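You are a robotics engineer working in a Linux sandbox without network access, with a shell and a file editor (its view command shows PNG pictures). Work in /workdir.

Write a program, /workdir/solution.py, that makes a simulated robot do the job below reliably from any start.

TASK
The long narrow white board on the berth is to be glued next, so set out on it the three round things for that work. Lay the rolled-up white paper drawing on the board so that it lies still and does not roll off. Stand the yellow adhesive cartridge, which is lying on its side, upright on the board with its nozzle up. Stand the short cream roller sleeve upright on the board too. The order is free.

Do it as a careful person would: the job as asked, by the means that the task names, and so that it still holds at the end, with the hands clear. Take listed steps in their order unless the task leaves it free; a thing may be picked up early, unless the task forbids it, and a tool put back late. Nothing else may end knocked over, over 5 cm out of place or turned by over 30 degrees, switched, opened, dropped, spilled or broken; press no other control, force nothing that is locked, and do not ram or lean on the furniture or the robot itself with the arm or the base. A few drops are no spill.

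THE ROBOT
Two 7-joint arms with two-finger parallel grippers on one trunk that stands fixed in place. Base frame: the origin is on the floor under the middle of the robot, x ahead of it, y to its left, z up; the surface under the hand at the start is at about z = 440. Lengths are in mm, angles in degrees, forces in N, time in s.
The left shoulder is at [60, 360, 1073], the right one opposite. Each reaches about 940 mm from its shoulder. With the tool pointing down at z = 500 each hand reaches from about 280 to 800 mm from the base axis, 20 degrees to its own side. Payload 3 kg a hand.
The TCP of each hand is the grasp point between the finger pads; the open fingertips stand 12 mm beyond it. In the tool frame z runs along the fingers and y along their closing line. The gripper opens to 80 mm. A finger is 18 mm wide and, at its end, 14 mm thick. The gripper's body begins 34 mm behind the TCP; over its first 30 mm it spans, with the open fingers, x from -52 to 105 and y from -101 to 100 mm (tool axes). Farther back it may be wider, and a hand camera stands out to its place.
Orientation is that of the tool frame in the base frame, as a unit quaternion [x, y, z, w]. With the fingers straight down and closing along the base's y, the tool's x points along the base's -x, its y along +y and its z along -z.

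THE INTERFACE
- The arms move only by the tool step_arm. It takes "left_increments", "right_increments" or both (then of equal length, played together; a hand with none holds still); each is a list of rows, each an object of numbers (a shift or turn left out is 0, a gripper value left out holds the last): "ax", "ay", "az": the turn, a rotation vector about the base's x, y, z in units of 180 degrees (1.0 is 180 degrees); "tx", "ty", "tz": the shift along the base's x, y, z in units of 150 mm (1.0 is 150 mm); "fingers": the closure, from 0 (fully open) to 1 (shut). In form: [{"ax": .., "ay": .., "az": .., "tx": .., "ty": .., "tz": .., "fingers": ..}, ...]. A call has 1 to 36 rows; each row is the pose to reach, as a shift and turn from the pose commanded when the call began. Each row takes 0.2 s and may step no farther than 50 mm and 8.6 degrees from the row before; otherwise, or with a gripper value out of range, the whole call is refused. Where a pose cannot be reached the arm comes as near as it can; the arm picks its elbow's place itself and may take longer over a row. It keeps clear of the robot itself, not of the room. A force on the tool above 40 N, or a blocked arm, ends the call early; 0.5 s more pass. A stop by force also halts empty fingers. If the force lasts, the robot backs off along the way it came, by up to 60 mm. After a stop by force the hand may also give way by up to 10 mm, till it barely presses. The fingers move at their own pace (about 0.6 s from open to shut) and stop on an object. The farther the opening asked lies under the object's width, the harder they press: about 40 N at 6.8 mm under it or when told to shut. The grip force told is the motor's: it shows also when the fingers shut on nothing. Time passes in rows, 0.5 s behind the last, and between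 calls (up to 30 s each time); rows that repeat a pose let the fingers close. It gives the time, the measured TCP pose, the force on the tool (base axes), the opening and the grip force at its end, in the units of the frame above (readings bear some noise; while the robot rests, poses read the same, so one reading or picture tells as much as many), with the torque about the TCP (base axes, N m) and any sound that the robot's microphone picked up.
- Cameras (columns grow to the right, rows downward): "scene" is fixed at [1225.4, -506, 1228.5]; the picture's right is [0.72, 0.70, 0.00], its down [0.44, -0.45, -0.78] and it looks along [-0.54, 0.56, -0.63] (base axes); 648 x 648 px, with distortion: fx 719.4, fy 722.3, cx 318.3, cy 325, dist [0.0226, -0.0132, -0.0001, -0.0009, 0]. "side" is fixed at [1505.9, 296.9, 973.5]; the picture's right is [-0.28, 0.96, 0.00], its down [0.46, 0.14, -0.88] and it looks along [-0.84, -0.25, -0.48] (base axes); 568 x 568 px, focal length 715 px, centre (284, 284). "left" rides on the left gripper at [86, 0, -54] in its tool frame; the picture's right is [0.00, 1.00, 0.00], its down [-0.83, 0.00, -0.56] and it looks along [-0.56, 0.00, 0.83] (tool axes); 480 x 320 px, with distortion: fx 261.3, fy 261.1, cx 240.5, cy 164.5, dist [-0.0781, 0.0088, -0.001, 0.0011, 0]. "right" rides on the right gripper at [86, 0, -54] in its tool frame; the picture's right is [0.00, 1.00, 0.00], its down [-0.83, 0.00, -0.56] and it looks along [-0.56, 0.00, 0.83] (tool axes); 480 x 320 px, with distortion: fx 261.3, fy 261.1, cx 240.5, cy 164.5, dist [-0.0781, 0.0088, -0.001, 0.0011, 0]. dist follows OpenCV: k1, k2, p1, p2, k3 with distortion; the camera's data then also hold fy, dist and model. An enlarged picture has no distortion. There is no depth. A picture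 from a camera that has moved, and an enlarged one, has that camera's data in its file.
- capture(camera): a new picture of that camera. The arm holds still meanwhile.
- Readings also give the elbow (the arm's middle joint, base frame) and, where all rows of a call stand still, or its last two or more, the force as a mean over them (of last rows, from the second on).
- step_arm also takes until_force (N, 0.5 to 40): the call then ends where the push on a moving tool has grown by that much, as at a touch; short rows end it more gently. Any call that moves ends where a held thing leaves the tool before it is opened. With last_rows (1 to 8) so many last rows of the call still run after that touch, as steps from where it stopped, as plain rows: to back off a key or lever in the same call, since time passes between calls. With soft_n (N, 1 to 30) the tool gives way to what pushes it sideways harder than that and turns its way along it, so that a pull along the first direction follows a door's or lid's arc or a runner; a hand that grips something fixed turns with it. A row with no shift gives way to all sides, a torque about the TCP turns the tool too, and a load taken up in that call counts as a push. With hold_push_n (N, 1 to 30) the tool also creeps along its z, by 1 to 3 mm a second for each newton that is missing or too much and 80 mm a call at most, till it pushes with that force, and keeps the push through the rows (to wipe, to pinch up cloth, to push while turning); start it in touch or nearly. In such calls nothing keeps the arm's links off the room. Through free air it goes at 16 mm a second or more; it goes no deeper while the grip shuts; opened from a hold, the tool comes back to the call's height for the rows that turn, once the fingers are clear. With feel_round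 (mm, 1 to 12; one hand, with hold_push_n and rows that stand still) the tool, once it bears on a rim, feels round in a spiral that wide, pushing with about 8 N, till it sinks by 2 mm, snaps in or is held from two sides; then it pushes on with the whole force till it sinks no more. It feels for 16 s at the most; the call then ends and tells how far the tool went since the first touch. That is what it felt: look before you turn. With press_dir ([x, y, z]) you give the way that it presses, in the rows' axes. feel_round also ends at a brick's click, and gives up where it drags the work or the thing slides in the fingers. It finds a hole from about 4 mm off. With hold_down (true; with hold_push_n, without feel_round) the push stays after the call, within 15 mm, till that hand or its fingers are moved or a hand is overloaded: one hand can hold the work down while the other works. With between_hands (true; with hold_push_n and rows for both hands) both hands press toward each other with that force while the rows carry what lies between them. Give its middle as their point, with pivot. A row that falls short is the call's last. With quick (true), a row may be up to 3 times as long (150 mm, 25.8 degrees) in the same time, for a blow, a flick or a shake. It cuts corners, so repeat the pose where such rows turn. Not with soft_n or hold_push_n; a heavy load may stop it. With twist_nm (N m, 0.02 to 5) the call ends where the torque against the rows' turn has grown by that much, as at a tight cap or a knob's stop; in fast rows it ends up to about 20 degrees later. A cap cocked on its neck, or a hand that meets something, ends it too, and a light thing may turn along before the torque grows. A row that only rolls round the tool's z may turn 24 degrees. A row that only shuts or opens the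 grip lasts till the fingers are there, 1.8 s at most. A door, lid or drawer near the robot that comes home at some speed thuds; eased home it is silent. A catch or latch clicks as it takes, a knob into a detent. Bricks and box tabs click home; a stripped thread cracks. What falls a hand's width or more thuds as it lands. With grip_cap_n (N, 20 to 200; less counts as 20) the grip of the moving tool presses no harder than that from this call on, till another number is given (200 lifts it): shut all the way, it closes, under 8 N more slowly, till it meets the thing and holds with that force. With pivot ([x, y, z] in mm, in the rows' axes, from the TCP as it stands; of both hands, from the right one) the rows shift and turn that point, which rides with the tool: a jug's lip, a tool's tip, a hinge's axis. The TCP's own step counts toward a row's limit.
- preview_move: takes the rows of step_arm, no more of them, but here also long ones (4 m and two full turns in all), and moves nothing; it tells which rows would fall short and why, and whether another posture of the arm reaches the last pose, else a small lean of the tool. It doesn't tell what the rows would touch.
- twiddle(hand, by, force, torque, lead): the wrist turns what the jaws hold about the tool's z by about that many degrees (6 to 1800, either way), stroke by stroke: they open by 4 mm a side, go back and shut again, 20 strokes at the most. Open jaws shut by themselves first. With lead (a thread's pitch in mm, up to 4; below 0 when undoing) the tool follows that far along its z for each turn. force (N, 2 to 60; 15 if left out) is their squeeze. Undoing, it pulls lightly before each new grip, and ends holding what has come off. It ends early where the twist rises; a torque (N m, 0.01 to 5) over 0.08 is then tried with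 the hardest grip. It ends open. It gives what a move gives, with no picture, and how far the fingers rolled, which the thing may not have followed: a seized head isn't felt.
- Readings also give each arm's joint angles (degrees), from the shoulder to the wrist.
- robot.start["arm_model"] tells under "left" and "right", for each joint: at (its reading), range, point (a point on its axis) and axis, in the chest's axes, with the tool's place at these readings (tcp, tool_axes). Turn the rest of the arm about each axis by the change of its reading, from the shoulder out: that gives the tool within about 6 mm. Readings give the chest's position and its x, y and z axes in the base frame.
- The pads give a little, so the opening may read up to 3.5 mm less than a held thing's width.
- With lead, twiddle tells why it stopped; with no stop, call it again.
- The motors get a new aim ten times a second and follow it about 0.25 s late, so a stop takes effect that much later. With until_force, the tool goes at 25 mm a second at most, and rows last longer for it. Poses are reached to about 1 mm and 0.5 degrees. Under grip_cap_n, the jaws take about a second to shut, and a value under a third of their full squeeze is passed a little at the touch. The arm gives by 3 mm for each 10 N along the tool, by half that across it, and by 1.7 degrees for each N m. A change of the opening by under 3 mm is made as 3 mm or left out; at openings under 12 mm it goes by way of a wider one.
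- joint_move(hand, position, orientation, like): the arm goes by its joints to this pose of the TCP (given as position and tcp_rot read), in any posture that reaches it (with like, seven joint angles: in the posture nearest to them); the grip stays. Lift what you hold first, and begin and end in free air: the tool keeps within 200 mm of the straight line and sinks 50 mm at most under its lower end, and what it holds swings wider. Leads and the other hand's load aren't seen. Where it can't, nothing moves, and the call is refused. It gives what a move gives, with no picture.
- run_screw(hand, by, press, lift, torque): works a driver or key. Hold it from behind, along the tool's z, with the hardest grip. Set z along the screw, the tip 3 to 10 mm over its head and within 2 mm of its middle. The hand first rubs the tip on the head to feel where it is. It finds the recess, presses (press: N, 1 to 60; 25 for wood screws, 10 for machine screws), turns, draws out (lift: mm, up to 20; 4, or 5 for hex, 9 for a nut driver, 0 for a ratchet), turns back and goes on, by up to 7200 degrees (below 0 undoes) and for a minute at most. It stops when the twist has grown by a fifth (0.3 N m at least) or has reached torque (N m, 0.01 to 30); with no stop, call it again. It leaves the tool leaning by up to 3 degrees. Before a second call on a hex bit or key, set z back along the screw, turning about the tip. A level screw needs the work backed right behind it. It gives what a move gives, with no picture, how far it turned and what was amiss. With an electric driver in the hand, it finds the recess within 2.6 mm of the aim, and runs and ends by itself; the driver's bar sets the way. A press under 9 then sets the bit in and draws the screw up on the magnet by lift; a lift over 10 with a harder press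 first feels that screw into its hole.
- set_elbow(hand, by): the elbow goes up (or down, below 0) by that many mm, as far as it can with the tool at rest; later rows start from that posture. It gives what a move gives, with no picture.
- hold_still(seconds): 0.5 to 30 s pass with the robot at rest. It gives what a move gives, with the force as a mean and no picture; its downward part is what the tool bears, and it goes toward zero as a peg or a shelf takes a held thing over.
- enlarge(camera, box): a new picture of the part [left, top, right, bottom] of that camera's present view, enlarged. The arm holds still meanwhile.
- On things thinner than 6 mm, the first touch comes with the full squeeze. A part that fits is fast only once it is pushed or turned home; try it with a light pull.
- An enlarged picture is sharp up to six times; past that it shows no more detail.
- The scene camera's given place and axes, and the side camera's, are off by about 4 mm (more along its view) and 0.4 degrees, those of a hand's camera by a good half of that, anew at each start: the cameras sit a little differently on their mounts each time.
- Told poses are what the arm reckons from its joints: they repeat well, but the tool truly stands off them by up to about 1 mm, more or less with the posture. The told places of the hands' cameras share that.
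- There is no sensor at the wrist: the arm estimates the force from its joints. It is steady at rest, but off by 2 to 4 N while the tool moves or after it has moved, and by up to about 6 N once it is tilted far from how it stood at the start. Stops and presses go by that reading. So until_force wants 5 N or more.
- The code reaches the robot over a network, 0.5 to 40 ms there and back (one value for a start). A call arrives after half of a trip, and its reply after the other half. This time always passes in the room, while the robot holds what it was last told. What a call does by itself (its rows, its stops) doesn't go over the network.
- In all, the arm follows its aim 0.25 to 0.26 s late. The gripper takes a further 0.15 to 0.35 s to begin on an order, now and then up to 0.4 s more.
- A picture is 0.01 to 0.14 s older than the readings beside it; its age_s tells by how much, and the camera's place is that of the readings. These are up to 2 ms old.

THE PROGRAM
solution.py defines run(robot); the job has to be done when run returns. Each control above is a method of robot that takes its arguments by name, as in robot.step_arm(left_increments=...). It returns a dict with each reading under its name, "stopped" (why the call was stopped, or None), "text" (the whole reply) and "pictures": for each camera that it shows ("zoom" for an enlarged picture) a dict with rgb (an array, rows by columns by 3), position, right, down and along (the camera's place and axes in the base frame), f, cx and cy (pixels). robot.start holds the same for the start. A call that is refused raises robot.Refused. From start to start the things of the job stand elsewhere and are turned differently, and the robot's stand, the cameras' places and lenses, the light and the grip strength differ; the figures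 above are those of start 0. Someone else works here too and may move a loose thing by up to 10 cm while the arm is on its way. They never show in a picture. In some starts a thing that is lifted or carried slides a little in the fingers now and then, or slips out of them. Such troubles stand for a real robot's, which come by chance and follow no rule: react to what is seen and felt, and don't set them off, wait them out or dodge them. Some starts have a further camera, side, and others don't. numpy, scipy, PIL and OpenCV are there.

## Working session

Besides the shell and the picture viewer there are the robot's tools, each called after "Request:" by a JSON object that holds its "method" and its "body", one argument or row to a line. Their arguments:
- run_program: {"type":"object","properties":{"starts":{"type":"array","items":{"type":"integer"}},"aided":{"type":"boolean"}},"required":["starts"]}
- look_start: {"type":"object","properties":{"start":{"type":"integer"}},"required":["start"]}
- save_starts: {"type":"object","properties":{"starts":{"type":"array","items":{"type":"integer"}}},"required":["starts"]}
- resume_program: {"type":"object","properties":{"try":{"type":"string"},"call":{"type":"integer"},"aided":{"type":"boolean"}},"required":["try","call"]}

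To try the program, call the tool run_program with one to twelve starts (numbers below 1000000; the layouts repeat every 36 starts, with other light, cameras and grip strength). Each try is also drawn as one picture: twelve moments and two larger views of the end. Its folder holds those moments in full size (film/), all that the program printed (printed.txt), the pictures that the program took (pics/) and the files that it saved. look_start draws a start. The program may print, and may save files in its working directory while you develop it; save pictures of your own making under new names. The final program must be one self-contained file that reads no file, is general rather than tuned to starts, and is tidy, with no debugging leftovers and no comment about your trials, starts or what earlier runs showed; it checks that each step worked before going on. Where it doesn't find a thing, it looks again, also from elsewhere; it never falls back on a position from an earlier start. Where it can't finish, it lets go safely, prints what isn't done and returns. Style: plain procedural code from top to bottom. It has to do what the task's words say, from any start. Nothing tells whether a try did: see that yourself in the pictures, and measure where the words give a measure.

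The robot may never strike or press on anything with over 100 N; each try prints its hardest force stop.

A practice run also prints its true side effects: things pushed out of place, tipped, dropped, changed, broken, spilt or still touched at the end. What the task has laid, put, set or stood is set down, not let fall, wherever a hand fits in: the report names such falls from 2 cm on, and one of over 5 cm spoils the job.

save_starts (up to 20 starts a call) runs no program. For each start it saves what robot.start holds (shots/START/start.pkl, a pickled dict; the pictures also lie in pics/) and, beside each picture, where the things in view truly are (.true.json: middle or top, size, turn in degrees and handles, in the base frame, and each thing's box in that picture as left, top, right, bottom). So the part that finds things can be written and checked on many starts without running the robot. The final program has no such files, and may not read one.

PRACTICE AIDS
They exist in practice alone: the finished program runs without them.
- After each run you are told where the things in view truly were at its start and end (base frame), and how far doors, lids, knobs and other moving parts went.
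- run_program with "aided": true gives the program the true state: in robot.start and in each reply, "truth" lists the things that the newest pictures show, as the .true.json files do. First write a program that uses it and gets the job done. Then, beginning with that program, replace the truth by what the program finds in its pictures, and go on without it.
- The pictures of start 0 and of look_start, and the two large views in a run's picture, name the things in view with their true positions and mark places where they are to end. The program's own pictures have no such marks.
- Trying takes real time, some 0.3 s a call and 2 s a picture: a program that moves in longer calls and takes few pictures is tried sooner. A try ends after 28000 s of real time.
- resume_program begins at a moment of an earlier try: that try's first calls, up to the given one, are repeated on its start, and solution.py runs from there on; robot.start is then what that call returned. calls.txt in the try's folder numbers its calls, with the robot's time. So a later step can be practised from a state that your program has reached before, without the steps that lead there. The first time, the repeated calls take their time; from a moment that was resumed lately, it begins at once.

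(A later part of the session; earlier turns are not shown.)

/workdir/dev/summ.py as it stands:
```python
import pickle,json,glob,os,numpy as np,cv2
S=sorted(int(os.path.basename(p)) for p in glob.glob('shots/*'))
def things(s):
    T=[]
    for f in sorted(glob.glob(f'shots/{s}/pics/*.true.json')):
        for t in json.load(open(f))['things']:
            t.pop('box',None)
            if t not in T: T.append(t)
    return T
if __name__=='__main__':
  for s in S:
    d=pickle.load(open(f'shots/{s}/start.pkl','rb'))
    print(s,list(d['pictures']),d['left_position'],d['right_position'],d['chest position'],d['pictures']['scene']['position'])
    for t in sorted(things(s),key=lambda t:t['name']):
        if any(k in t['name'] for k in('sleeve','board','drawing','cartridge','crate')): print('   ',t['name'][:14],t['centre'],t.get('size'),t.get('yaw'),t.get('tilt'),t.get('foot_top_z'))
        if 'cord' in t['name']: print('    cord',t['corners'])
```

View /workdir/out/scene0.jpg

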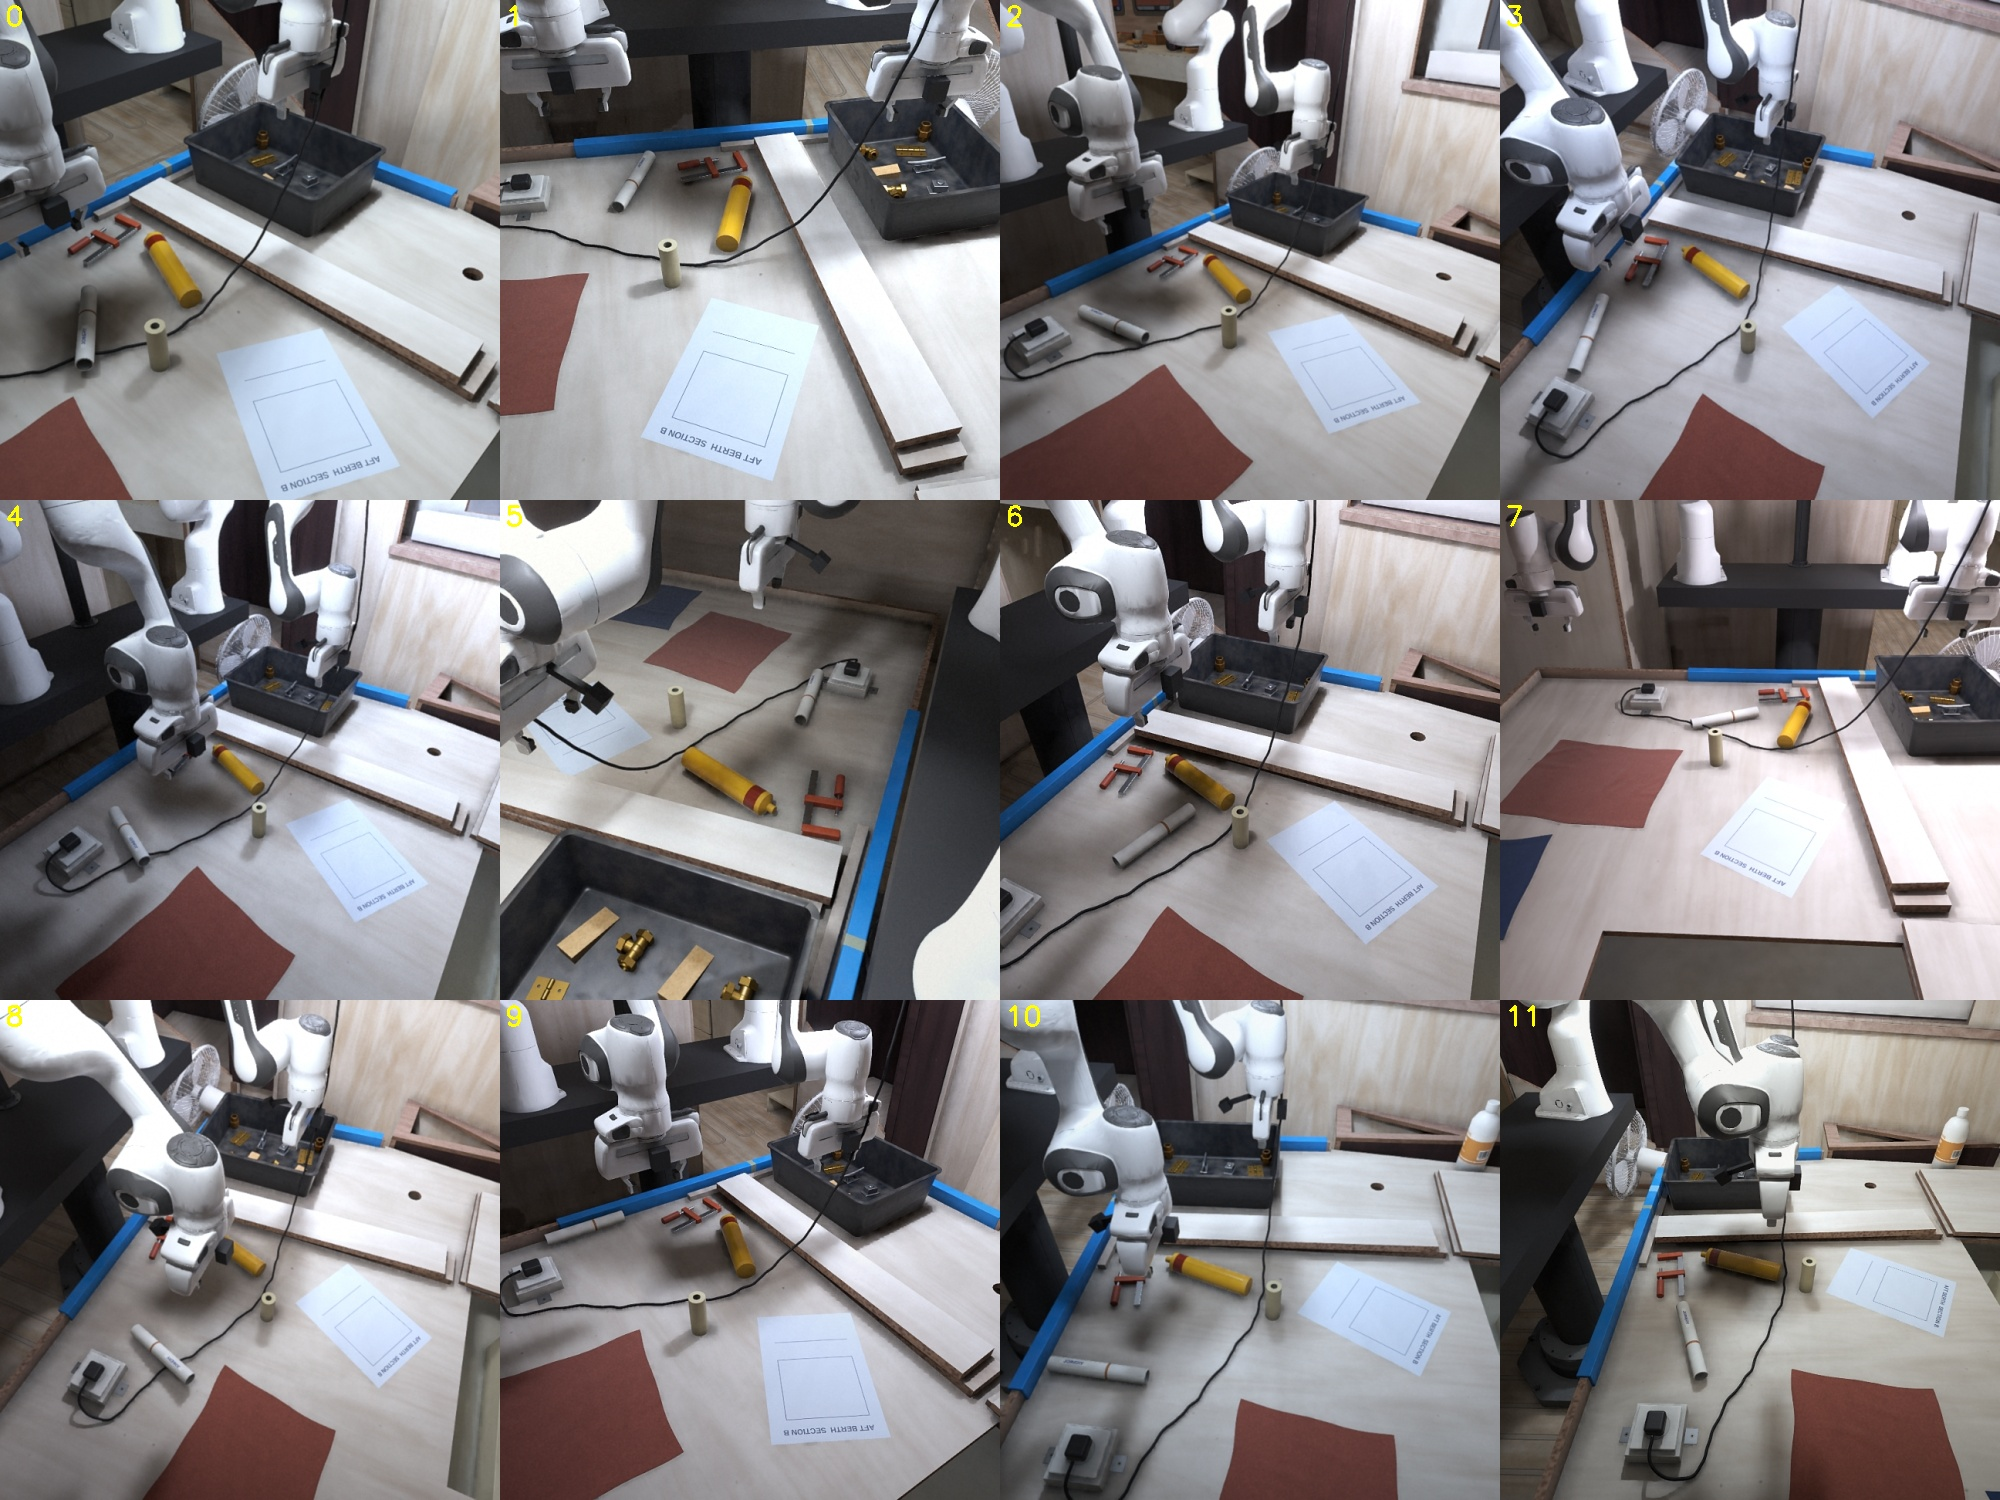

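```bash
cd /workdir; python3 - <<'E'
import sys; sys.path.insert(0,'dev')
from summ import *
for s in S:
    d=pickle.load(open(f'shots/{s}/start.pkl','rb'))
    T=things(s)
    b=[t for t in T if 'board' in t['name'] and t['centre'][2]>465][0]
    a=np.radians(b['yaw']+90); R=np.array([[np.cos(a),np.sin(a)],[-np.sin(a),np.cos(a)]])
    o=f"{s:2d} B{[int(v) for v in b['centre']]} y{b['yaw']+90:.0f} L{[int(v) for v in d['left_position']]} R{[int(v) for v in d['right_position']]} {len(d['pictures'])}"
    for k in ('cartridge','sleeve','rolled'):
        for t in T:
            if k in t['name']:
                p=R@(np.array(t['centre'][:2])-b['centre'][:2])
                o+=f" | {k[0]} {[int(v) for v in t['centre']]} rel{p.round().astype(int).tolist()} y{t['yaw']:.0f} t{t['tilt']}"
    print(o.replace(', ',','))
names={}
for s in S:
    for t in things(s):
        if s==0 or (t['name'] not in names): 
            names[t['name']]=1; print(s,t['name'],t['centre'],t.get('size'),t.get('yaw'))
E
```

```text
 0 B[650,186,473] y4 L[619,256,791] R[534,-230,703] 4 | c [488,20,463] rel[-173,-154] y-108 t90 | s [666,-151,490] rel[-8,-337] y59 t0 | r [514,-199,466] rel[-163,-375] y145 t6
 1 B[650,136,473] y4 L[591,289,727] R[558,-309,773] 4 | c [488,-30,463] rel[-173,-154] y-108 t90 | s [666,-184,490] rel[-6,-320] y-94 t0 | r [331,-252,456] rel[-345,-365] y-22 t0
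 2 B[700,136,473] y4 L[642,196,728] R[550,-317,747] 4 | c [538,-30,463] rel[-173,-154] y-108 t90 | s [729,-204,490] rel[5,-341] y-19 t0 | r [476,-357,456] rel[-258,-476] y13 t0
 3 B[700,186,473] y4 L[587,326,732] R[480,-225,781] 4 | c [538,20,463] rel[-173,-154] y-108 t90 | s [715,-151,490] rel[-9,-337] y90 t0 | r [343,-271,456] rel[-388,-431] y-73 t0
 4 B[650,136,473] y4 L[635,217,710] R[555,-289,706] 4 | c [488,-30,463] rel[-173,-154] y-108 t90 | s [679,-179,490] rel[7,-316] y-157 t0 | r [424,-392,465] rel[-262,-511] y161 t7
 5 B[650,136,473] y4 L[634,221,756] R[488,-227,785] 4 | c [488,-30,463] rel[-173,-154] y-108 t90 | s [686,-179,490] rel[14,-317] y137 t0 | r [427,-394,456] rel[-259,-513] y95 t26
 6 B[650,136,473] y4 L[609,200,787] R[524,-180,780] 4 | c [488,-30,463] rel[-173,-154] y-108 t90 | s [672,-145,490] rel[2,-282] y54 t0 | r [498,-216,456] rel[-176,-341] y74 t143
 7 B[700,136,473] y4 L[614,296,766] R[443,-741,704] 4 | c [538,-30,463] rel[-173,-154] y-108 t90 | s [719,-249,490] rel[-8,-385] y-172 t0 | r [511,-243,456] rel[-215,-365] y113 t58
 8 B[700,136,473] y4 L[641,199,740] R[613,-289,780] 4 | c [538,-30,463] rel[-173,-154] y-108 t90 | s [713,-182,490] rel[-9,-318] y92 t0 | r [514,-391,468] rel[-222,-513] y162 t7
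 9 B[700,136,473] y4 L[648,176,690] R[591,-240,741] 4 | c [538,-30,463] rel[-173,-154] y-108 t90 | s [735,-238,490] rel[9,-376] y-172 t0 | r [260,-338,456] rel[-472,-442] y90 t101
10 B[700,86,473] y4 L[654,150,731] R[482,-256,690] 4 | c [538,-80,463] rel[-173,-154] y-108 t90 | s [712,-176,490] rel[-6,-262] y-102 t0 | r [364,-376,456] rel[-367,-437] y-2 t0
11 B[700,136,473] y4 L[640,202,692] R[610,-192,769] 4 | c [538,-30,463] rel[-173,-154] y-108 t90 | s [718,-101,490] rel[1,-238] y22 t0 | r [433,-281,456] rel[-295,-397] y-70 t0
12 B[650,136,473] y4 L[625,300,717] R[555,-201,767] 4 | c [488,-30,463] rel[-173,-154] y-108 t90 | s [677,-32,490] rel[15,-169] y173 t0 | r [405,-339,456] rel[-278,-457] y-72 t0
13 B[399,591,473] y49 L[394,464,796] R[643,13,715] 4 | c [402,359,463] rel[-173,-154] y-63 t90 | s [525,511,490] rel[22,-148] y-34 t0 | r [467,27,456] rel[-381,-421] y128 t0
14 B[700,186,473] y4 L[498,271,696] R[593,-158,741] 4 | c [538,20,463] rel[-173,-154] y-108 t90 | s [711,-65,490] rel[-7,-251] y-164 t0 | r [540,-162,456] rel[-184,-336] y55 t0
15 B[700,86,473] y4 L[621,253,766] R[543,-244,710] 4 | c [538,-80,463] rel[-173,-154] y-108 t90 | s [744,-185,490] rel[25,-273] y-97 t0 | r [570,-248,466] rel[-153,-324] y174 t7
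16 B[650,186,473] y4 L[584,331,770] R[541,-214,700] 4 | c [488,20,463] rel[-173,-154] y-108 t90 | s [676,-106,490] rel[6,-293] y-27 t0 | r [364,-238,456] rel[-315,-403] y-11 t0
17 B[650,186,473] y4 L[567,359,783] R[622,-191,732] 4 | c [488,20,463] rel[-173,-154] y-108 t90 | s [677,59,490] rel[18,-129] y26 t0 | r [510,-143,464] rel[-163,-318] y31 t17
18 B[700,136,473] y4 L[607,218,741] R[598,-329,733] 4 | c [538,-30,463] rel[-173,-154] y-108 t90 | s [731,-47,490] rel[18,-185] y75 t0 | r [514,-351,466] rel[-220,-473] y-78 t8
19 B[650,136,473] y4 L[569,310,798] R[594,-207,778] 4 | c [488,-30,463] rel[-173,-154] y-108 t90 | s [676,17,490] rel[18,-121] y177 t0 | r [361,-295,456] rel[-318,-410] y158 t0
21 B[650,186,473] y4 L[574,205,780] R[570,-165,777] 4 | c [488,20,463] rel[-173,-154] y-108 t90 | s [703,-234,490] rel[24,-423] y-10 t0 | r [311,-231,456] rel[-367,-392] y30 t0
22 B[650,136,473] y4 L[626,243,768] R[594,-290,750] 4 | c [488,-30,463] rel[-173,-154] y-108 t90 | s [688,-156,490] rel[18,-294] y-129 t0 | r [430,-292,456] rel[-249,-412] y123 t0
23 B[650,186,473] y4 L[634,220,728] R[619,-193,772] 4 | c [488,20,463] rel[-173,-154] y-108 t90 | s [696,-215,490] rel[18,-403] y-176 t0 | r [463,-277,468] rel[-219,-449] y-175 t9
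25 B[650,136,473] y4 L[612,277,731] R[599,-284,738] 4 | c [488,-30,463] rel[-173,-154] y-108 t90 | s [680,-190,490] rel[7,-327] y-5 t0 | r [353,-278,456] rel[-325,-392] y49 t0
26 B[650,136,473] y4 L[652,246,781] R[549,-302,751] 4 | c [488,-30,463] rel[-173,-154] y-108 t90 | s [694,-265,490] rel[16,-403] y13 t0 | r [394,-305,456] rel[-286,-422] y-84 t0
27 B[650,86,473] y4 L[648,255,772] R[592,-359,689] 4 | c [488,-80,463] rel[-173,-154] y-108 t90 | s [674,-242,490] rel[1,-329] y18 t0 | r [398,-338,456] rel[-281,-405] y-16 t0
28 B[700,136,473] y4 L[619,213,790] R[503,-238,772] 4 | c [538,-30,463] rel[-173,-154] y-108 t90 | s [734,-113,490] rel[17,-251] y132 t0 | r [527,-259,456] rel[-200,-382] y-165 t26
30 B[650,136,473] y4 L[628,238,690] R[602,-252,762] 4 | c [488,-30,463] rel[-173,-154] y-108 t90 | s [682,-73,490] rel[17,-211] y142 t0 | r [378,-324,456] rel[-303,-440] y55 t0
31 B[650,136,473] y4 L[641,267,747] R[505,-158,702] 4 | c [488,-30,463] rel[-173,-154] y-108 t90 | s [687,12,490] rel[28,-126] y-129 t0 | r [346,-323,456] rel[-335,-437] y65 t0
32 B[650,136,473] y4 L[624,247,741] R[530,-294,792] 4 | c [488,-30,463] rel[-173,-154] y-108 t90 | s [706,-283,490] rel[27,-422] y107 t0 | r [345,-235,456] rel[-330,-349] y-27 t0
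33 B[650,136,473] y4 L[630,232,720] R[500,-180,794] 4 | c [488,-30,463] rel[-173,-154] y-108 t90 | s [674,-23,490] rel[13,-160] y-18 t0 | r [334,-282,456] rel[-344,-395] y104 t0
34 B[650,136,473] y4 L[631,227,711] R[545,-315,749] 4 | c [488,-30,463] rel[-173,-154] y-108 t90 | s [662,-183,490] rel[-10,-319] y-21 t0 | r [313,-322,456] rel[-368,-433] y29 t0
35 B[650,136,473] y4 L[623,248,704] R[643,-257,752] 4 | c [488,-30,463] rel[-173,-154] y-108 t90 | s [683,-175,490] rel[11,-313] y125 t0 | r [371,-306,456] rel[-309,-421] y-146 t0
0 roller sleeve [666.0, -151.0, 490.0] [36.0, 36.0, 100.0] 59.0
0 lining board [650.0, 186.0, 473.0] [105.0, 840.0, 22.0] -86.0
0 rolled joinery drawing [514.0, -199.0, 466.0] [210.0, 32.0, 32.0] 145.0
0 bonding adhesive cartridge [488.0, 20.0, 463.0] [48.0, 48.0, 232.0] -108.0
0 work light cord [585.0, 75.0, 799.0] None None
0 lining board [670.0, 198.0, 451.0] [100.0, 860.0, 22.0] -88.0
0 work light plug [350.0, -450.0, 482.0] [36.0, 40.0, 43.0] 0.0
0 oak wedge [560.0, 390.0, 454.0] [90.0, 34.0, 20.0] -103.0
0 parts crate [430.0, 445.0, 502.0] [300.0, 400.0, 125.0] -87.0
0 small clamp [298.0, -14.0, 449.0] [170.0, 76.0, 19.0] -80.0
0 brass hinge [560.0, 505.0, 447.0] [75.0, 50.0, 6.0] -79.0
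0 oak wedge [390.0, 390.0, 454.0] [90.0, 34.0, 20.0] -99.0
0 dust cloth [750.0, -501.0, 441.0] None None
0 bronze union [590.0, 555.0, 469.0] [26.0, 26.0, 50.0] -90.0
0 door catch [475.0, 505.0, 455.0] [50.0, 32.0, 22.0] -99.0
1 brass tee [483.0, 339.0, 459.0] [60.0, 43.0, 30.0] -95.0
1 deck cleat [390.0, 455.0, 460.0] [100.0, 24.0, 32.0] -87.0
1 brass elbow [310.0, 335.0, 460.0] [46.0, 46.0, 31.0] -89.0
14 trim batten [262.0, 230.0, 449.0] [420.0, 22.0, 18.0] -90.0
17 drawing sheet [900.0, -40.0, 440.0] None None
```

View /workdir/out/scene1.jpg

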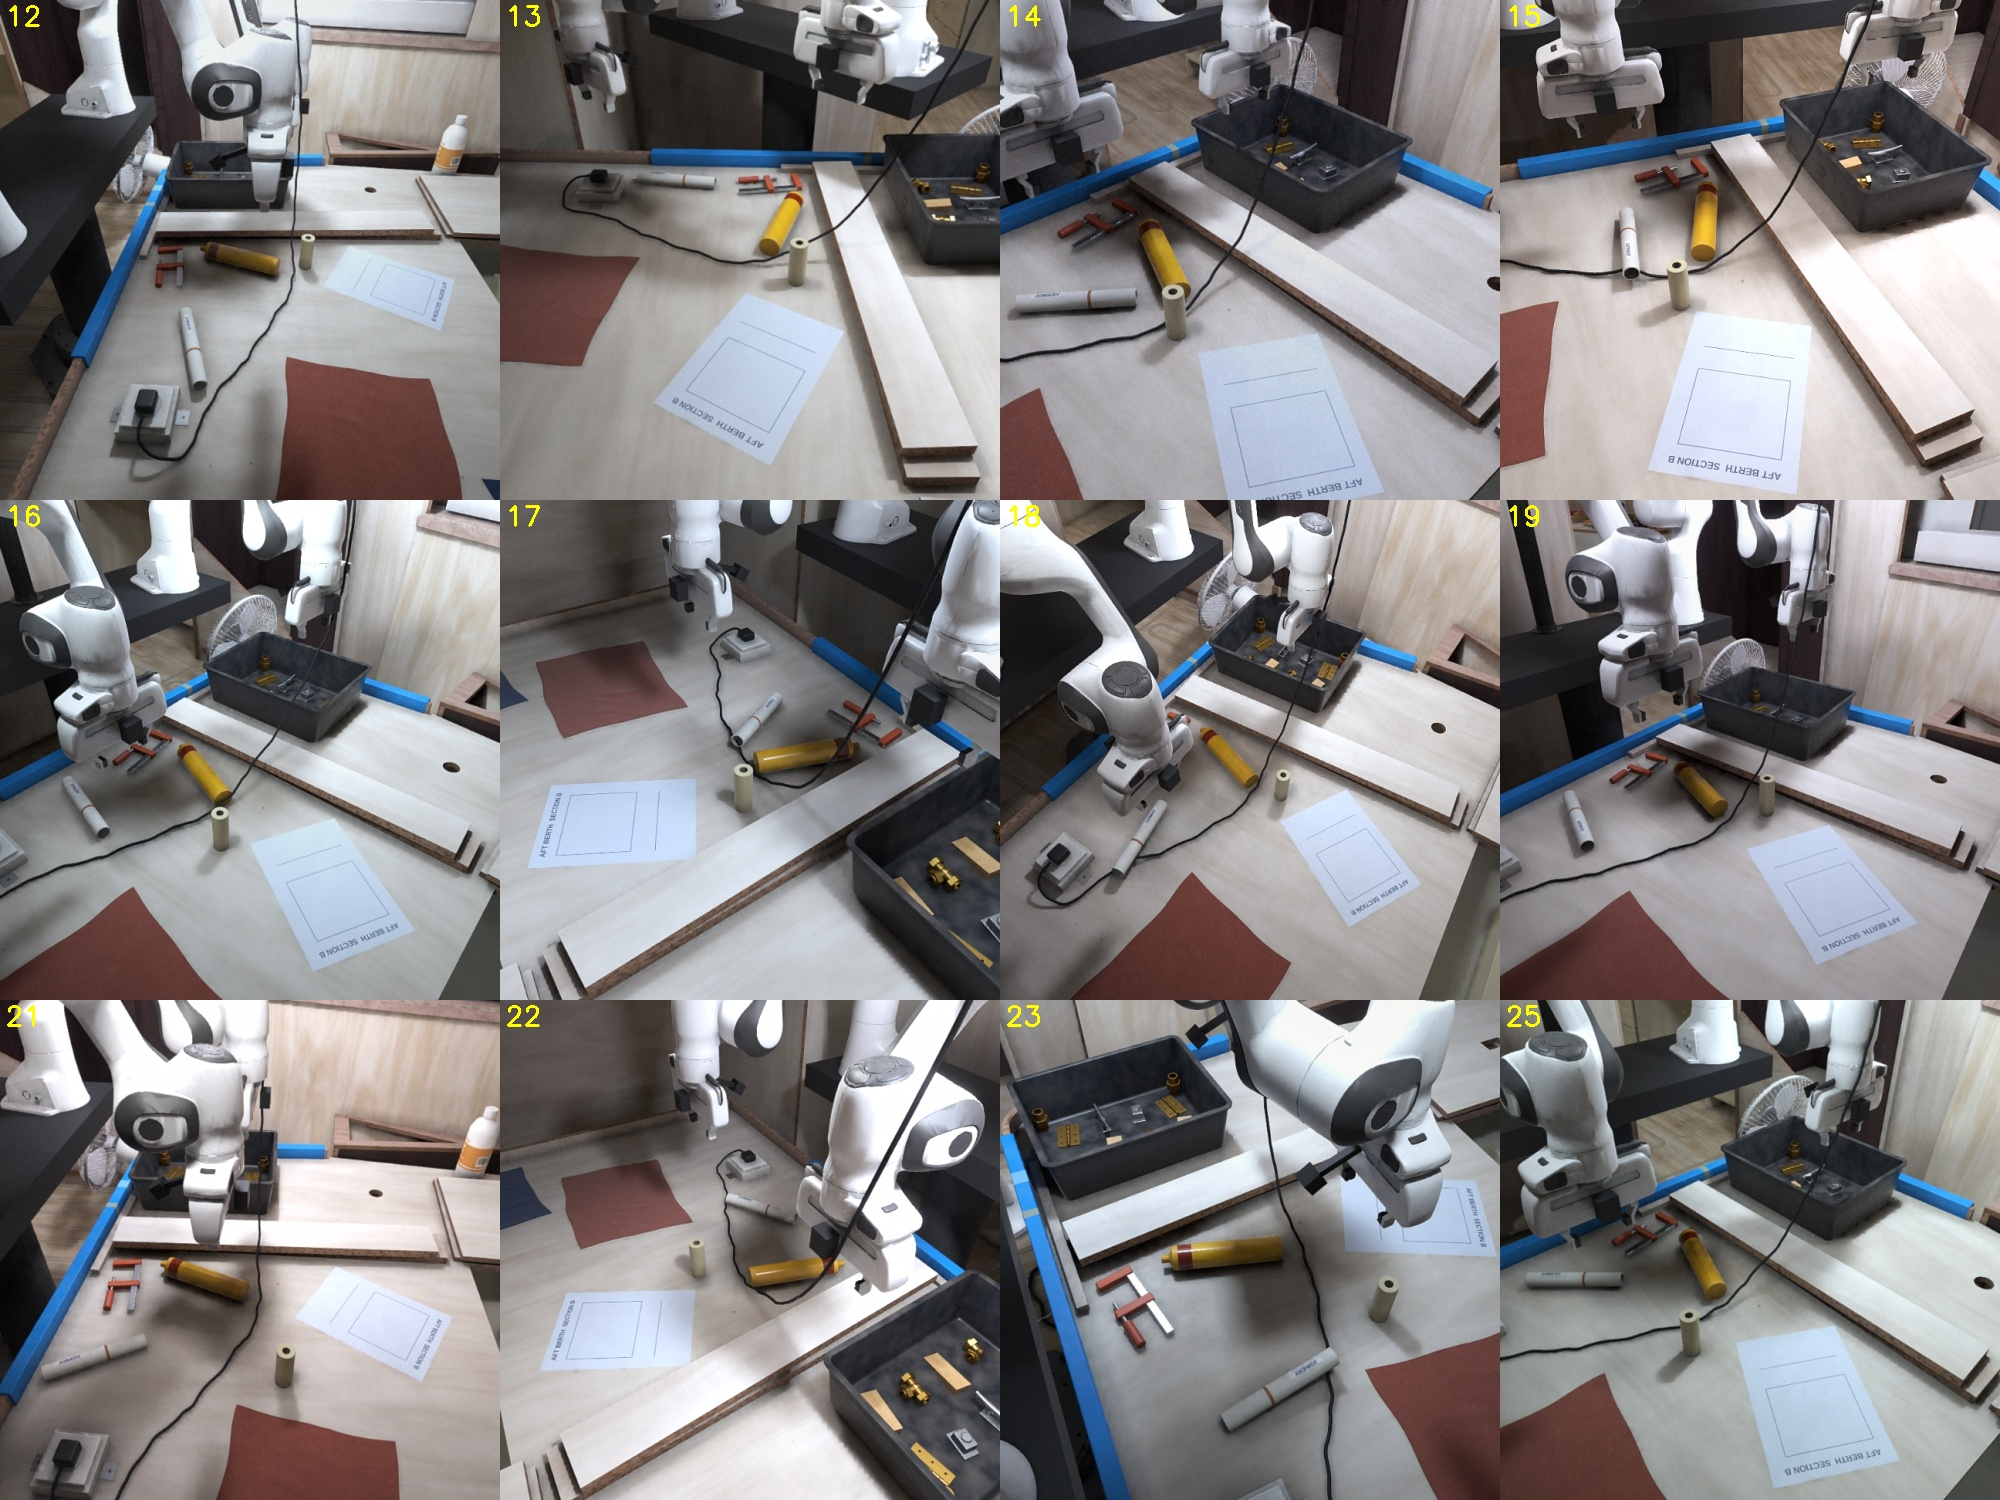

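View /workdir/out/scene2.jpg

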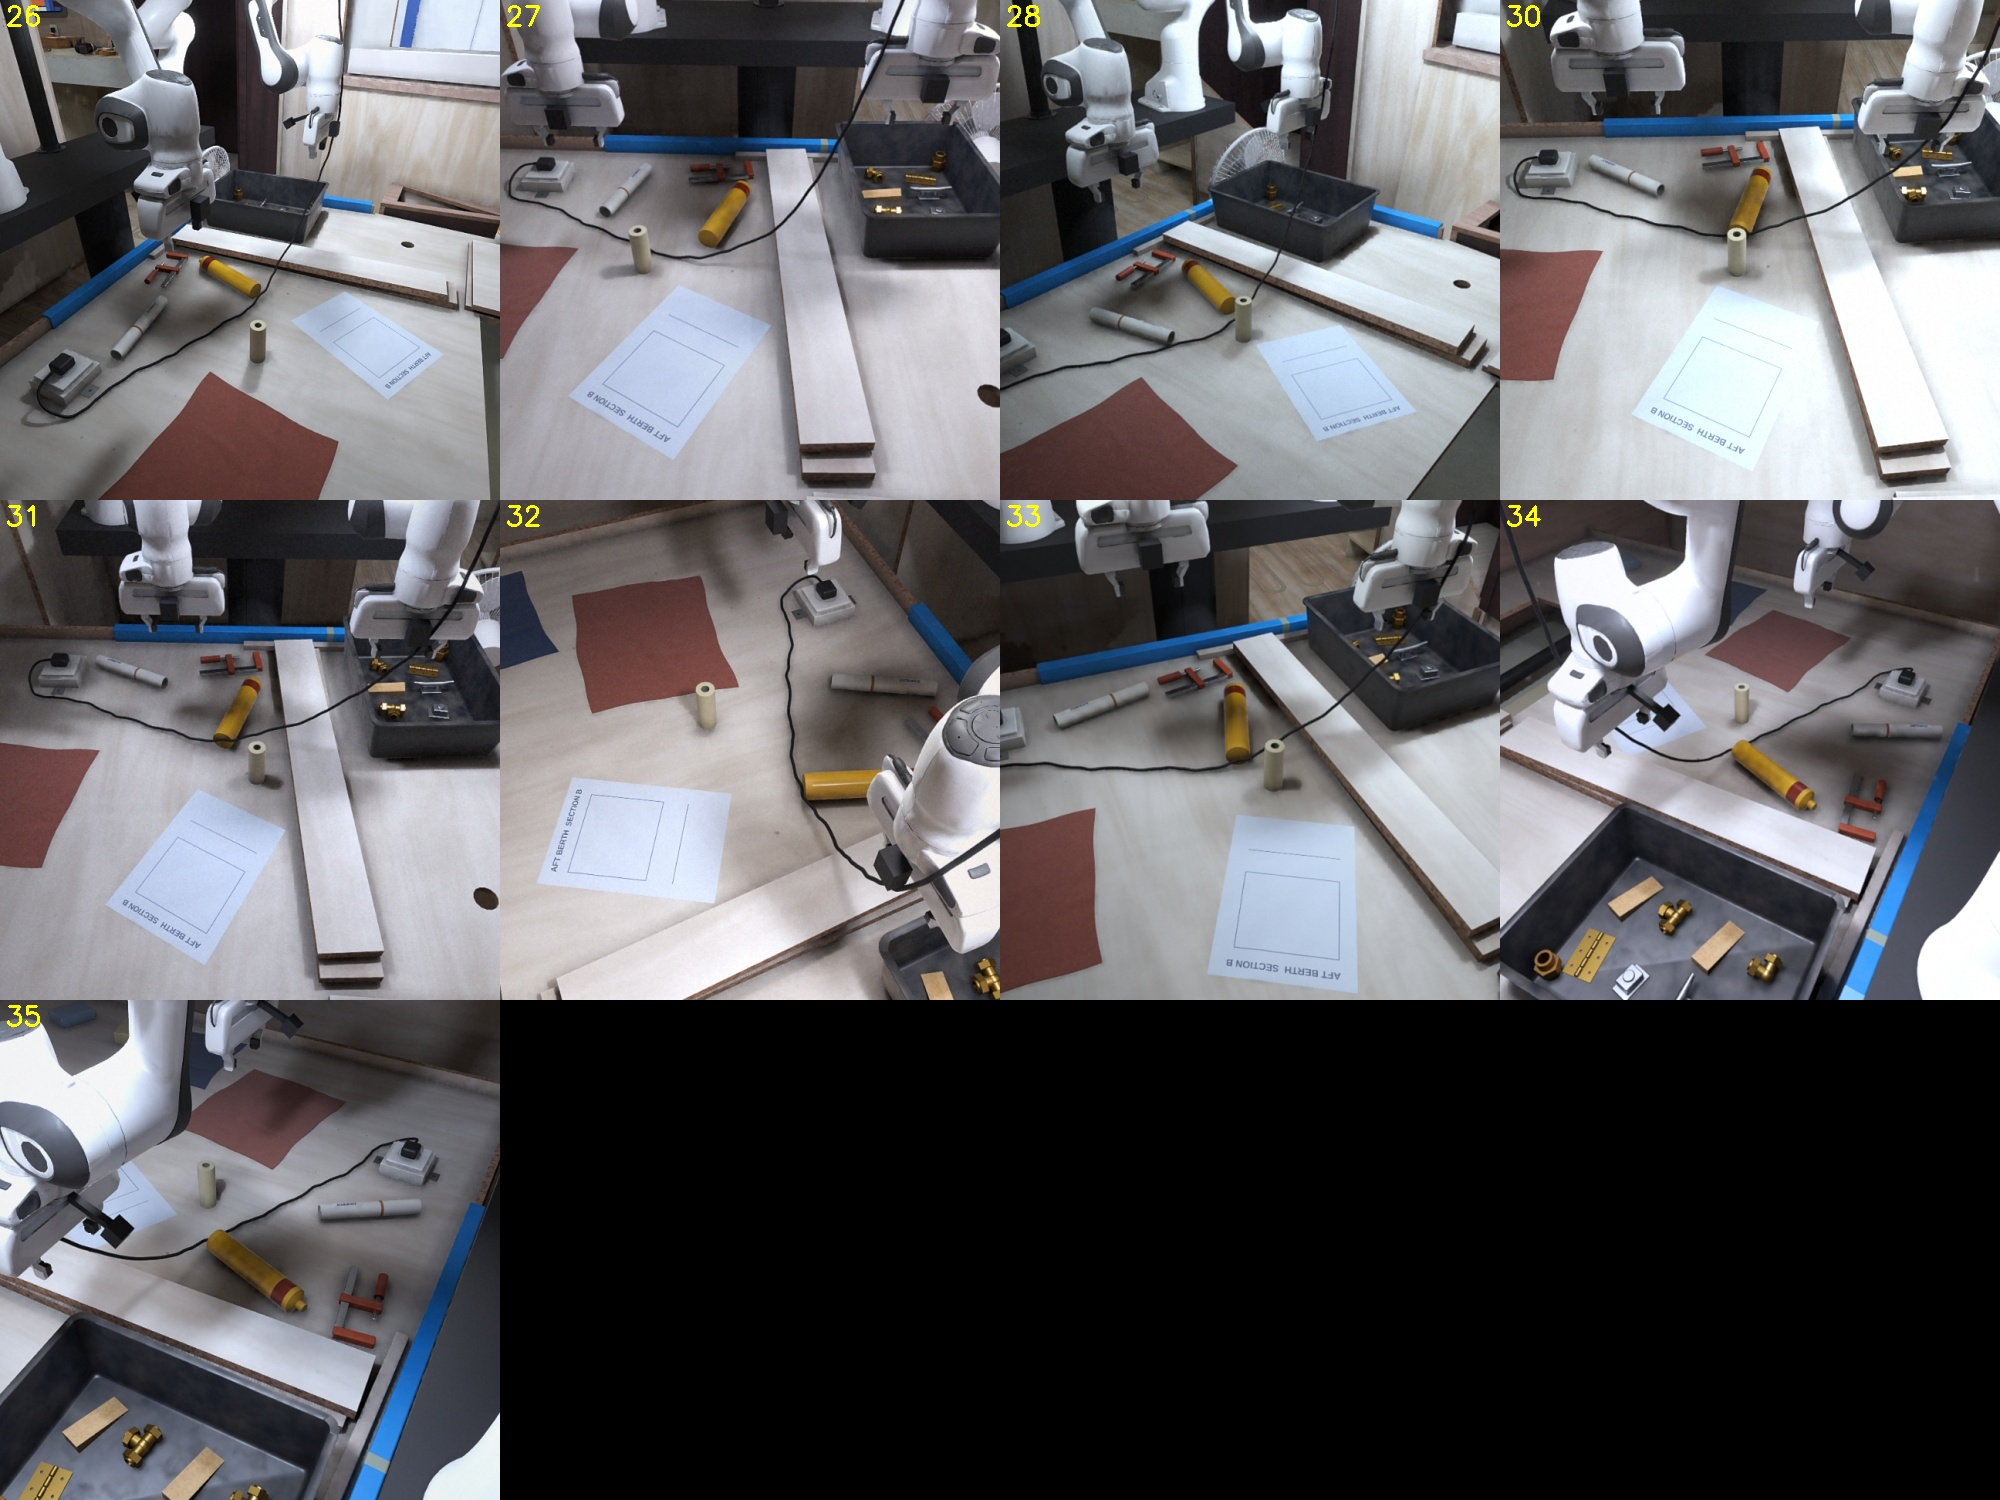

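```bash
cd /workdir; python3 - <<'E'
import sys; sys.path.insert(0,'dev')
from summ import *
ims=[];im2=[]
for s in S:
    d=pickle.load(open(f'shots/{s}/start.pkl','rb'))
    im=cv2.resize(d['pictures']['left']['rgb'],(330,220),interpolation=cv2.INTER_AREA)[:,:,::-1].copy()
    cv2.putText(im,str(s),(5,25),0,0.9,(0,255,255),2); ims.append(im)
    im=cv2.resize(d['pictures']['side']['rgb'],(330,330),interpolation=cv2.INTER_AREA)[:,:,::-1].copy()
    cv2.putText(im,str(s),(5,25),0,0.9,(0,255,255),2); im2.append(im)
    p=d['pictures']; print(s,[(c,p[c]['rgb'].shape[:2],p[c]['f']) for c in p], p['side']['position']) if s<8 else 0
for L,n in((ims,'left'),(im2,'side')):
    while len(L)%6: L.append(L[0]*0)
    cv2.imwrite(f'out/{n}.jpg',np.vstack([np.hstack(L[6*r:6*r+6]) for r in range(6)]))
E
```

```text
0 [('scene', (648, 648), 719.4), ('right', (320, 480), 261.3), ('left', (320, 480), 261.3), ('side', (568, 568), 715.0)] [1505.9  296.9  973.5]
1 [('scene', (648, 648), 683.2), ('right', (320, 480), 261.3), ('left', (320, 480), 261.3), ('side', (568, 568), 483.7)] [ 892.2 -904.   949.8]
2 [('scene', (648, 648), 528.7), ('right', (320, 480), 261.3), ('left', (320, 480), 261.3), ('side', (568, 568), 474.2)] [148.1 680.  908.9]
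3 [('scene', (648, 648), 566.4), ('right', (320, 480), 261.3), ('left', (320, 480), 261.3), ('side', (568, 568), 513.2)] [1428.9 -521.7  991.6]
4 [('scene', (648, 648), 510.2), ('right', (320, 480), 261.3), ('left', (320, 480), 261.3), ('side', (568, 568), 704.4)] [1400.4  416.   926.3]
5 [('scene', (648, 648), 625.7), ('right', (320, 480), 261.3), ('left', (320, 480), 261.3), ('side', (568, 568), 642.0)] [ 1455.6 -1079.   1131.4]
6 [('scene', (648, 648), 592.5), ('right', (320, 480), 261.3), ('left', (320, 480), 261.3), ('side', (568, 568), 601.8)] [ 443.7 -974.7  851.2]
7 [('scene', (648, 648), 560.8), ('right', (320, 480), 261.3), ('left', (320, 480), 261.3), ('side', (568, 568), 570.4)] [ 1504.7 -1330.6  1014.2]
```

View /workdir/out/left.jpg

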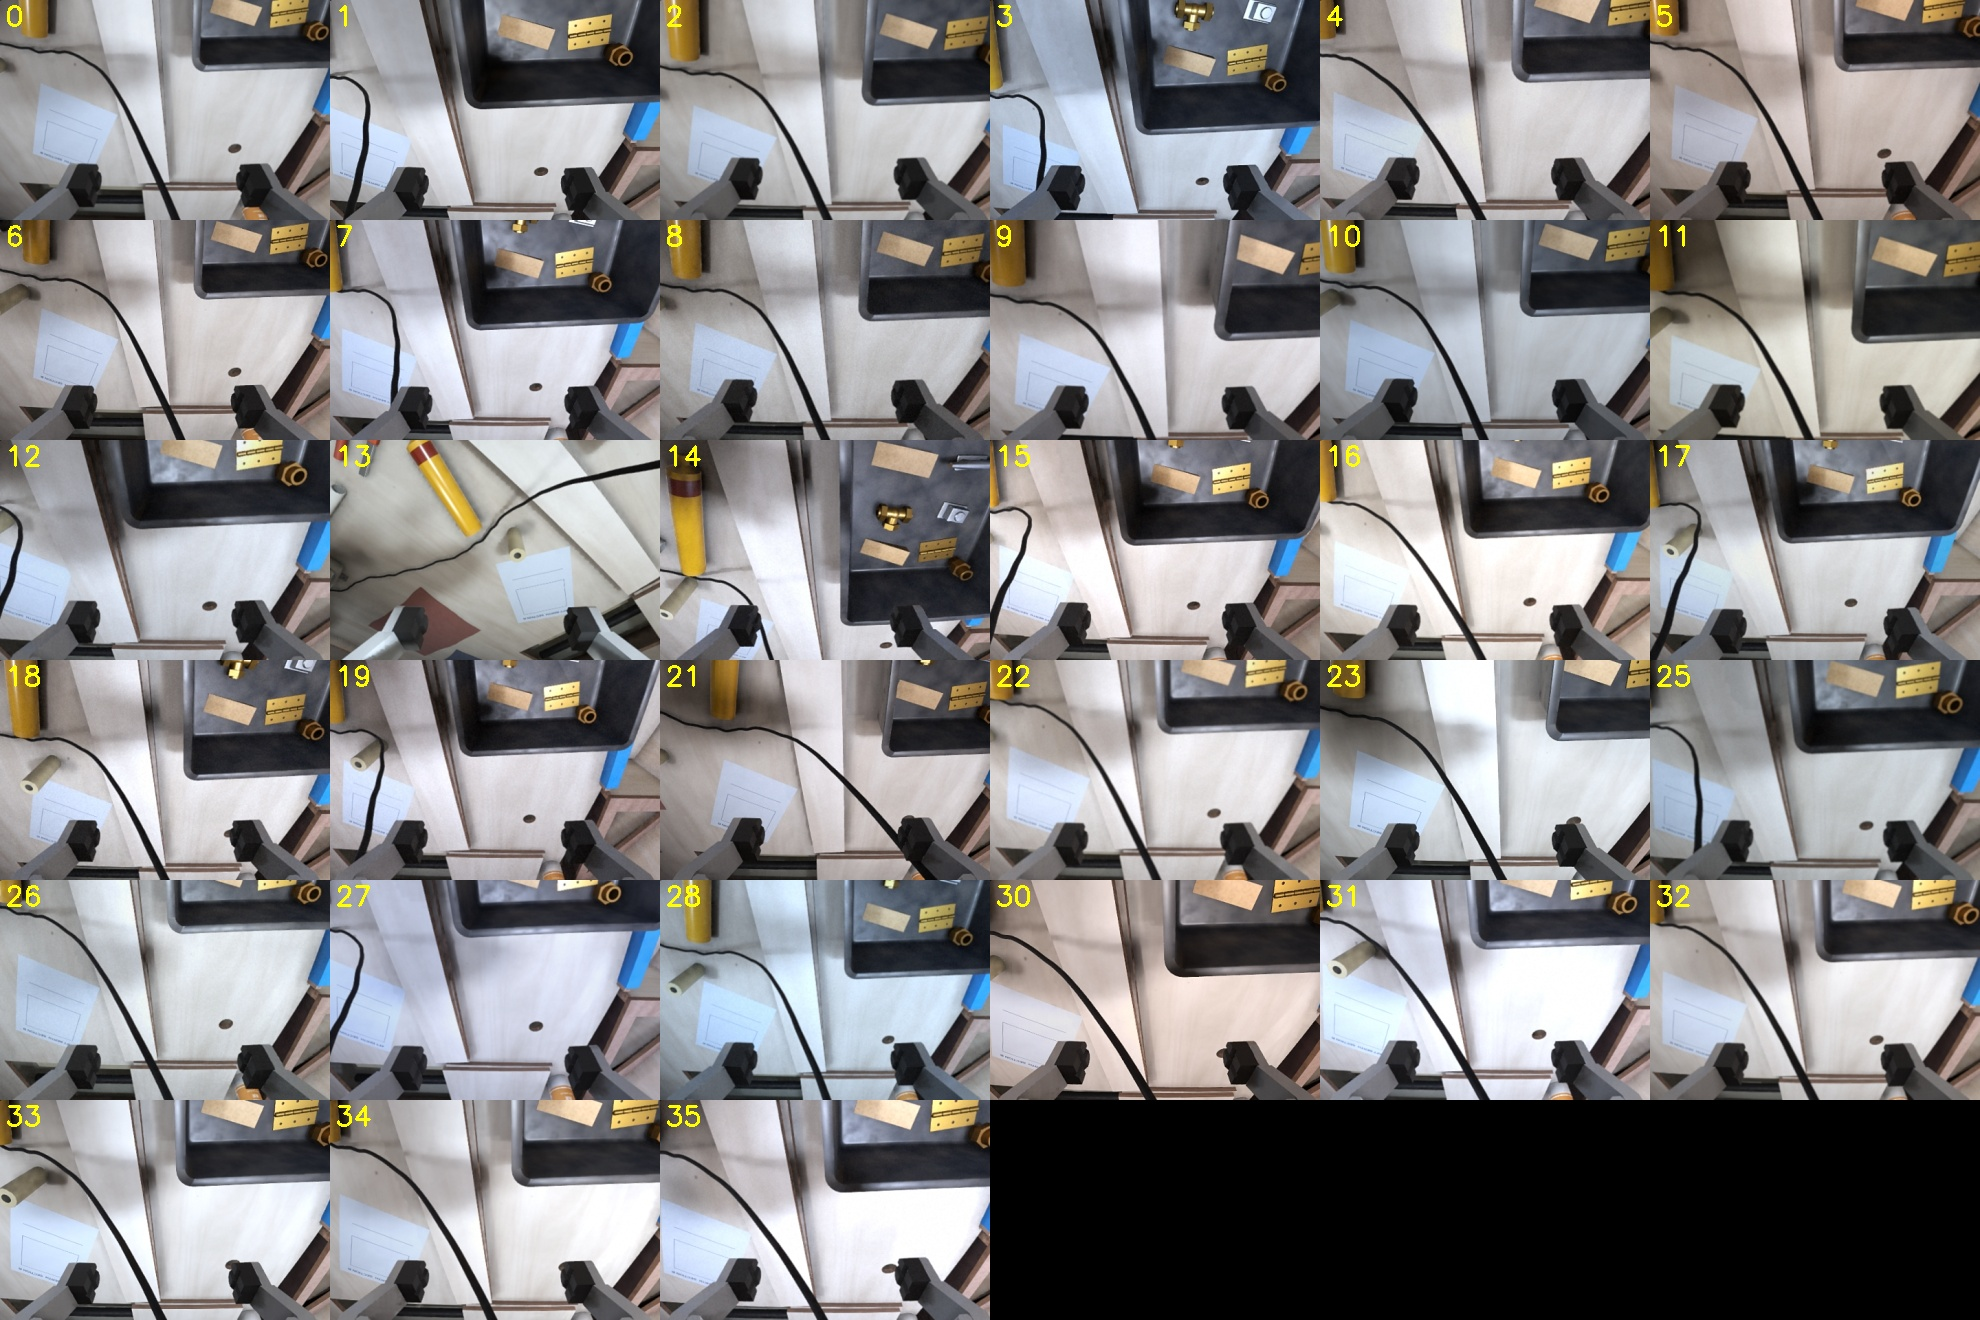

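View /workdir/out/side.jpg

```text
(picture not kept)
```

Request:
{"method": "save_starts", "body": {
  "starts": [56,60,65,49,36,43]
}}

```text
shots/56: start.pkl, pics/000_scene.true.json, pics/000_right.true.json, pics/000_left.true.json, pics/000_side.true.json
shots/60: start.pkl, pics/000_scene.true.json, pics/000_right.true.json, pics/000_left.true.json, pics/000_side.true.json
start 65: the simulator could not run this start; take another
shots/49: start.pkl, pics/000_scene.true.json, pics/000_right.true.json, pics/000_left.true.json, pics/000_side.true.json
shots/36: start.pkl, pics/000_scene.true.json, pics/000_right.true.json, pics/000_left.true.json, pics/000_side.true.json
shots/43: start.pkl, pics/000_scene.true.json, pics/000_right.true.json, pics/000_left.true.json, pics/000_side.true.json
```

```bash
cd /workdir; python3 - <<'E'
import sys; sys.path.insert(0,'dev')
from summ import *
for s in (56,60,49,36,43):
    d=pickle.load(open(f'shots/{s}/start.pkl','rb'))
    print(s,list(d['pictures']),d['left_position'],d['right_position'],d['pictures']['scene']['position'],[(t['name'][:8],t['centre'],t.get('yaw')) for t in things(s) if any(k in t['name'] for k in('sleeve','board','rolled','cartridge'))])
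ims=[]
for s,c in ((26,'side'),(33,'side'),(25,'side'),(17,'side'),(32,'scene'),(22,'scene')):
    d=pickle.load(open(f'shots/{s}/start.pkl','rb'))
    ims.append(cv2.resize(d['pictures'][c]['rgb'],(568,568))[:,:,::-1])
cv2.imwrite('out/a.jpg',np.vstack([np.hstack(ims[:3]),np.hstack(ims[3:])]))
E
```

```text
56 ['scene', 'right', 'left', 'side'] [570.0, 291.5, 798.8] [533.7, -194.8, 736.0] [1302.  -512.1 1118.7] [('roller s', [684.0, -74.0, 490.0], -109.0), ('lining b', [650.0, 136.0, 473.0], -86.0), ('rolled j', [509.0, -266.0, 467.0], 155.0), ('bonding ', [488.0, -30.0, 463.0], -108.0), ('lining b', [670.0, 148.0, 451.0], -87.0)]
60 ['scene', 'right', 'left', 'side'] [597.7, 216.5, 761.0] [529.1, -298.5, 713.3] [ 895.8 -700.7 1383.2] [('roller s', [688.0, -53.0, 490.0], 138.0), ('lining b', [650.0, 86.0, 473.0], -86.0), ('rolled j', [416.0, -403.0, 456.0], -74.0), ('bonding ', [488.0, -80.0, 463.0], -108.0), ('lining b', [670.0, 98.0, 451.0], -88.0)]
49 ['scene', 'right', 'left', 'side'] [475.3, 508.7, 729.0] [627.6, 83.8, 726.2] [ -11.5  763.  1399.1] [('roller s', [525.0, 511.0, 490.0], -34.0), ('lining b', [399.0, 591.0, 473.0], -41.0), ('rolled j', [467.0, 27.0, 456.0], 128.0), ('bonding ', [402.0, 359.0, 463.0], -63.0), ('lining b', [404.0, 614.0, 451.0], -42.0)]
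36 ['scene', 'right', 'left', 'side'] [606.9, 287.8, 719.5] [481.2, -205.0, 754.1] [1207.2 -606.2 1102.9] [('roller s', [666.0, -151.0, 490.0], 59.0), ('lining b', [650.0, 186.0, 473.0], -86.0), ('rolled j', [494.0, -185.0, 466.0], 150.0), ('bonding ', [488.0, 20.0, 463.0], -108.0), ('lining b', [670.0, 198.0, 451.0], -87.0)]
43 ['scene', 'right', 'left', 'side'] [623.9, 249.3, 722.6] [550.3, -322.9, 719.3] [ 925.9 -632.6 1367. ] [('roller s', [719.0, -249.0, 490.0], -172.0), ('lining b', [700.0, 136.0, 473.0], -86.0), ('rolled j', [512.0, -241.0, 456.0], 114.0), ('bonding ', [538.0, -30.0, 463.0], -108.0), ('lining b', [720.0, 148.0, 451.0], -88.0)]
```

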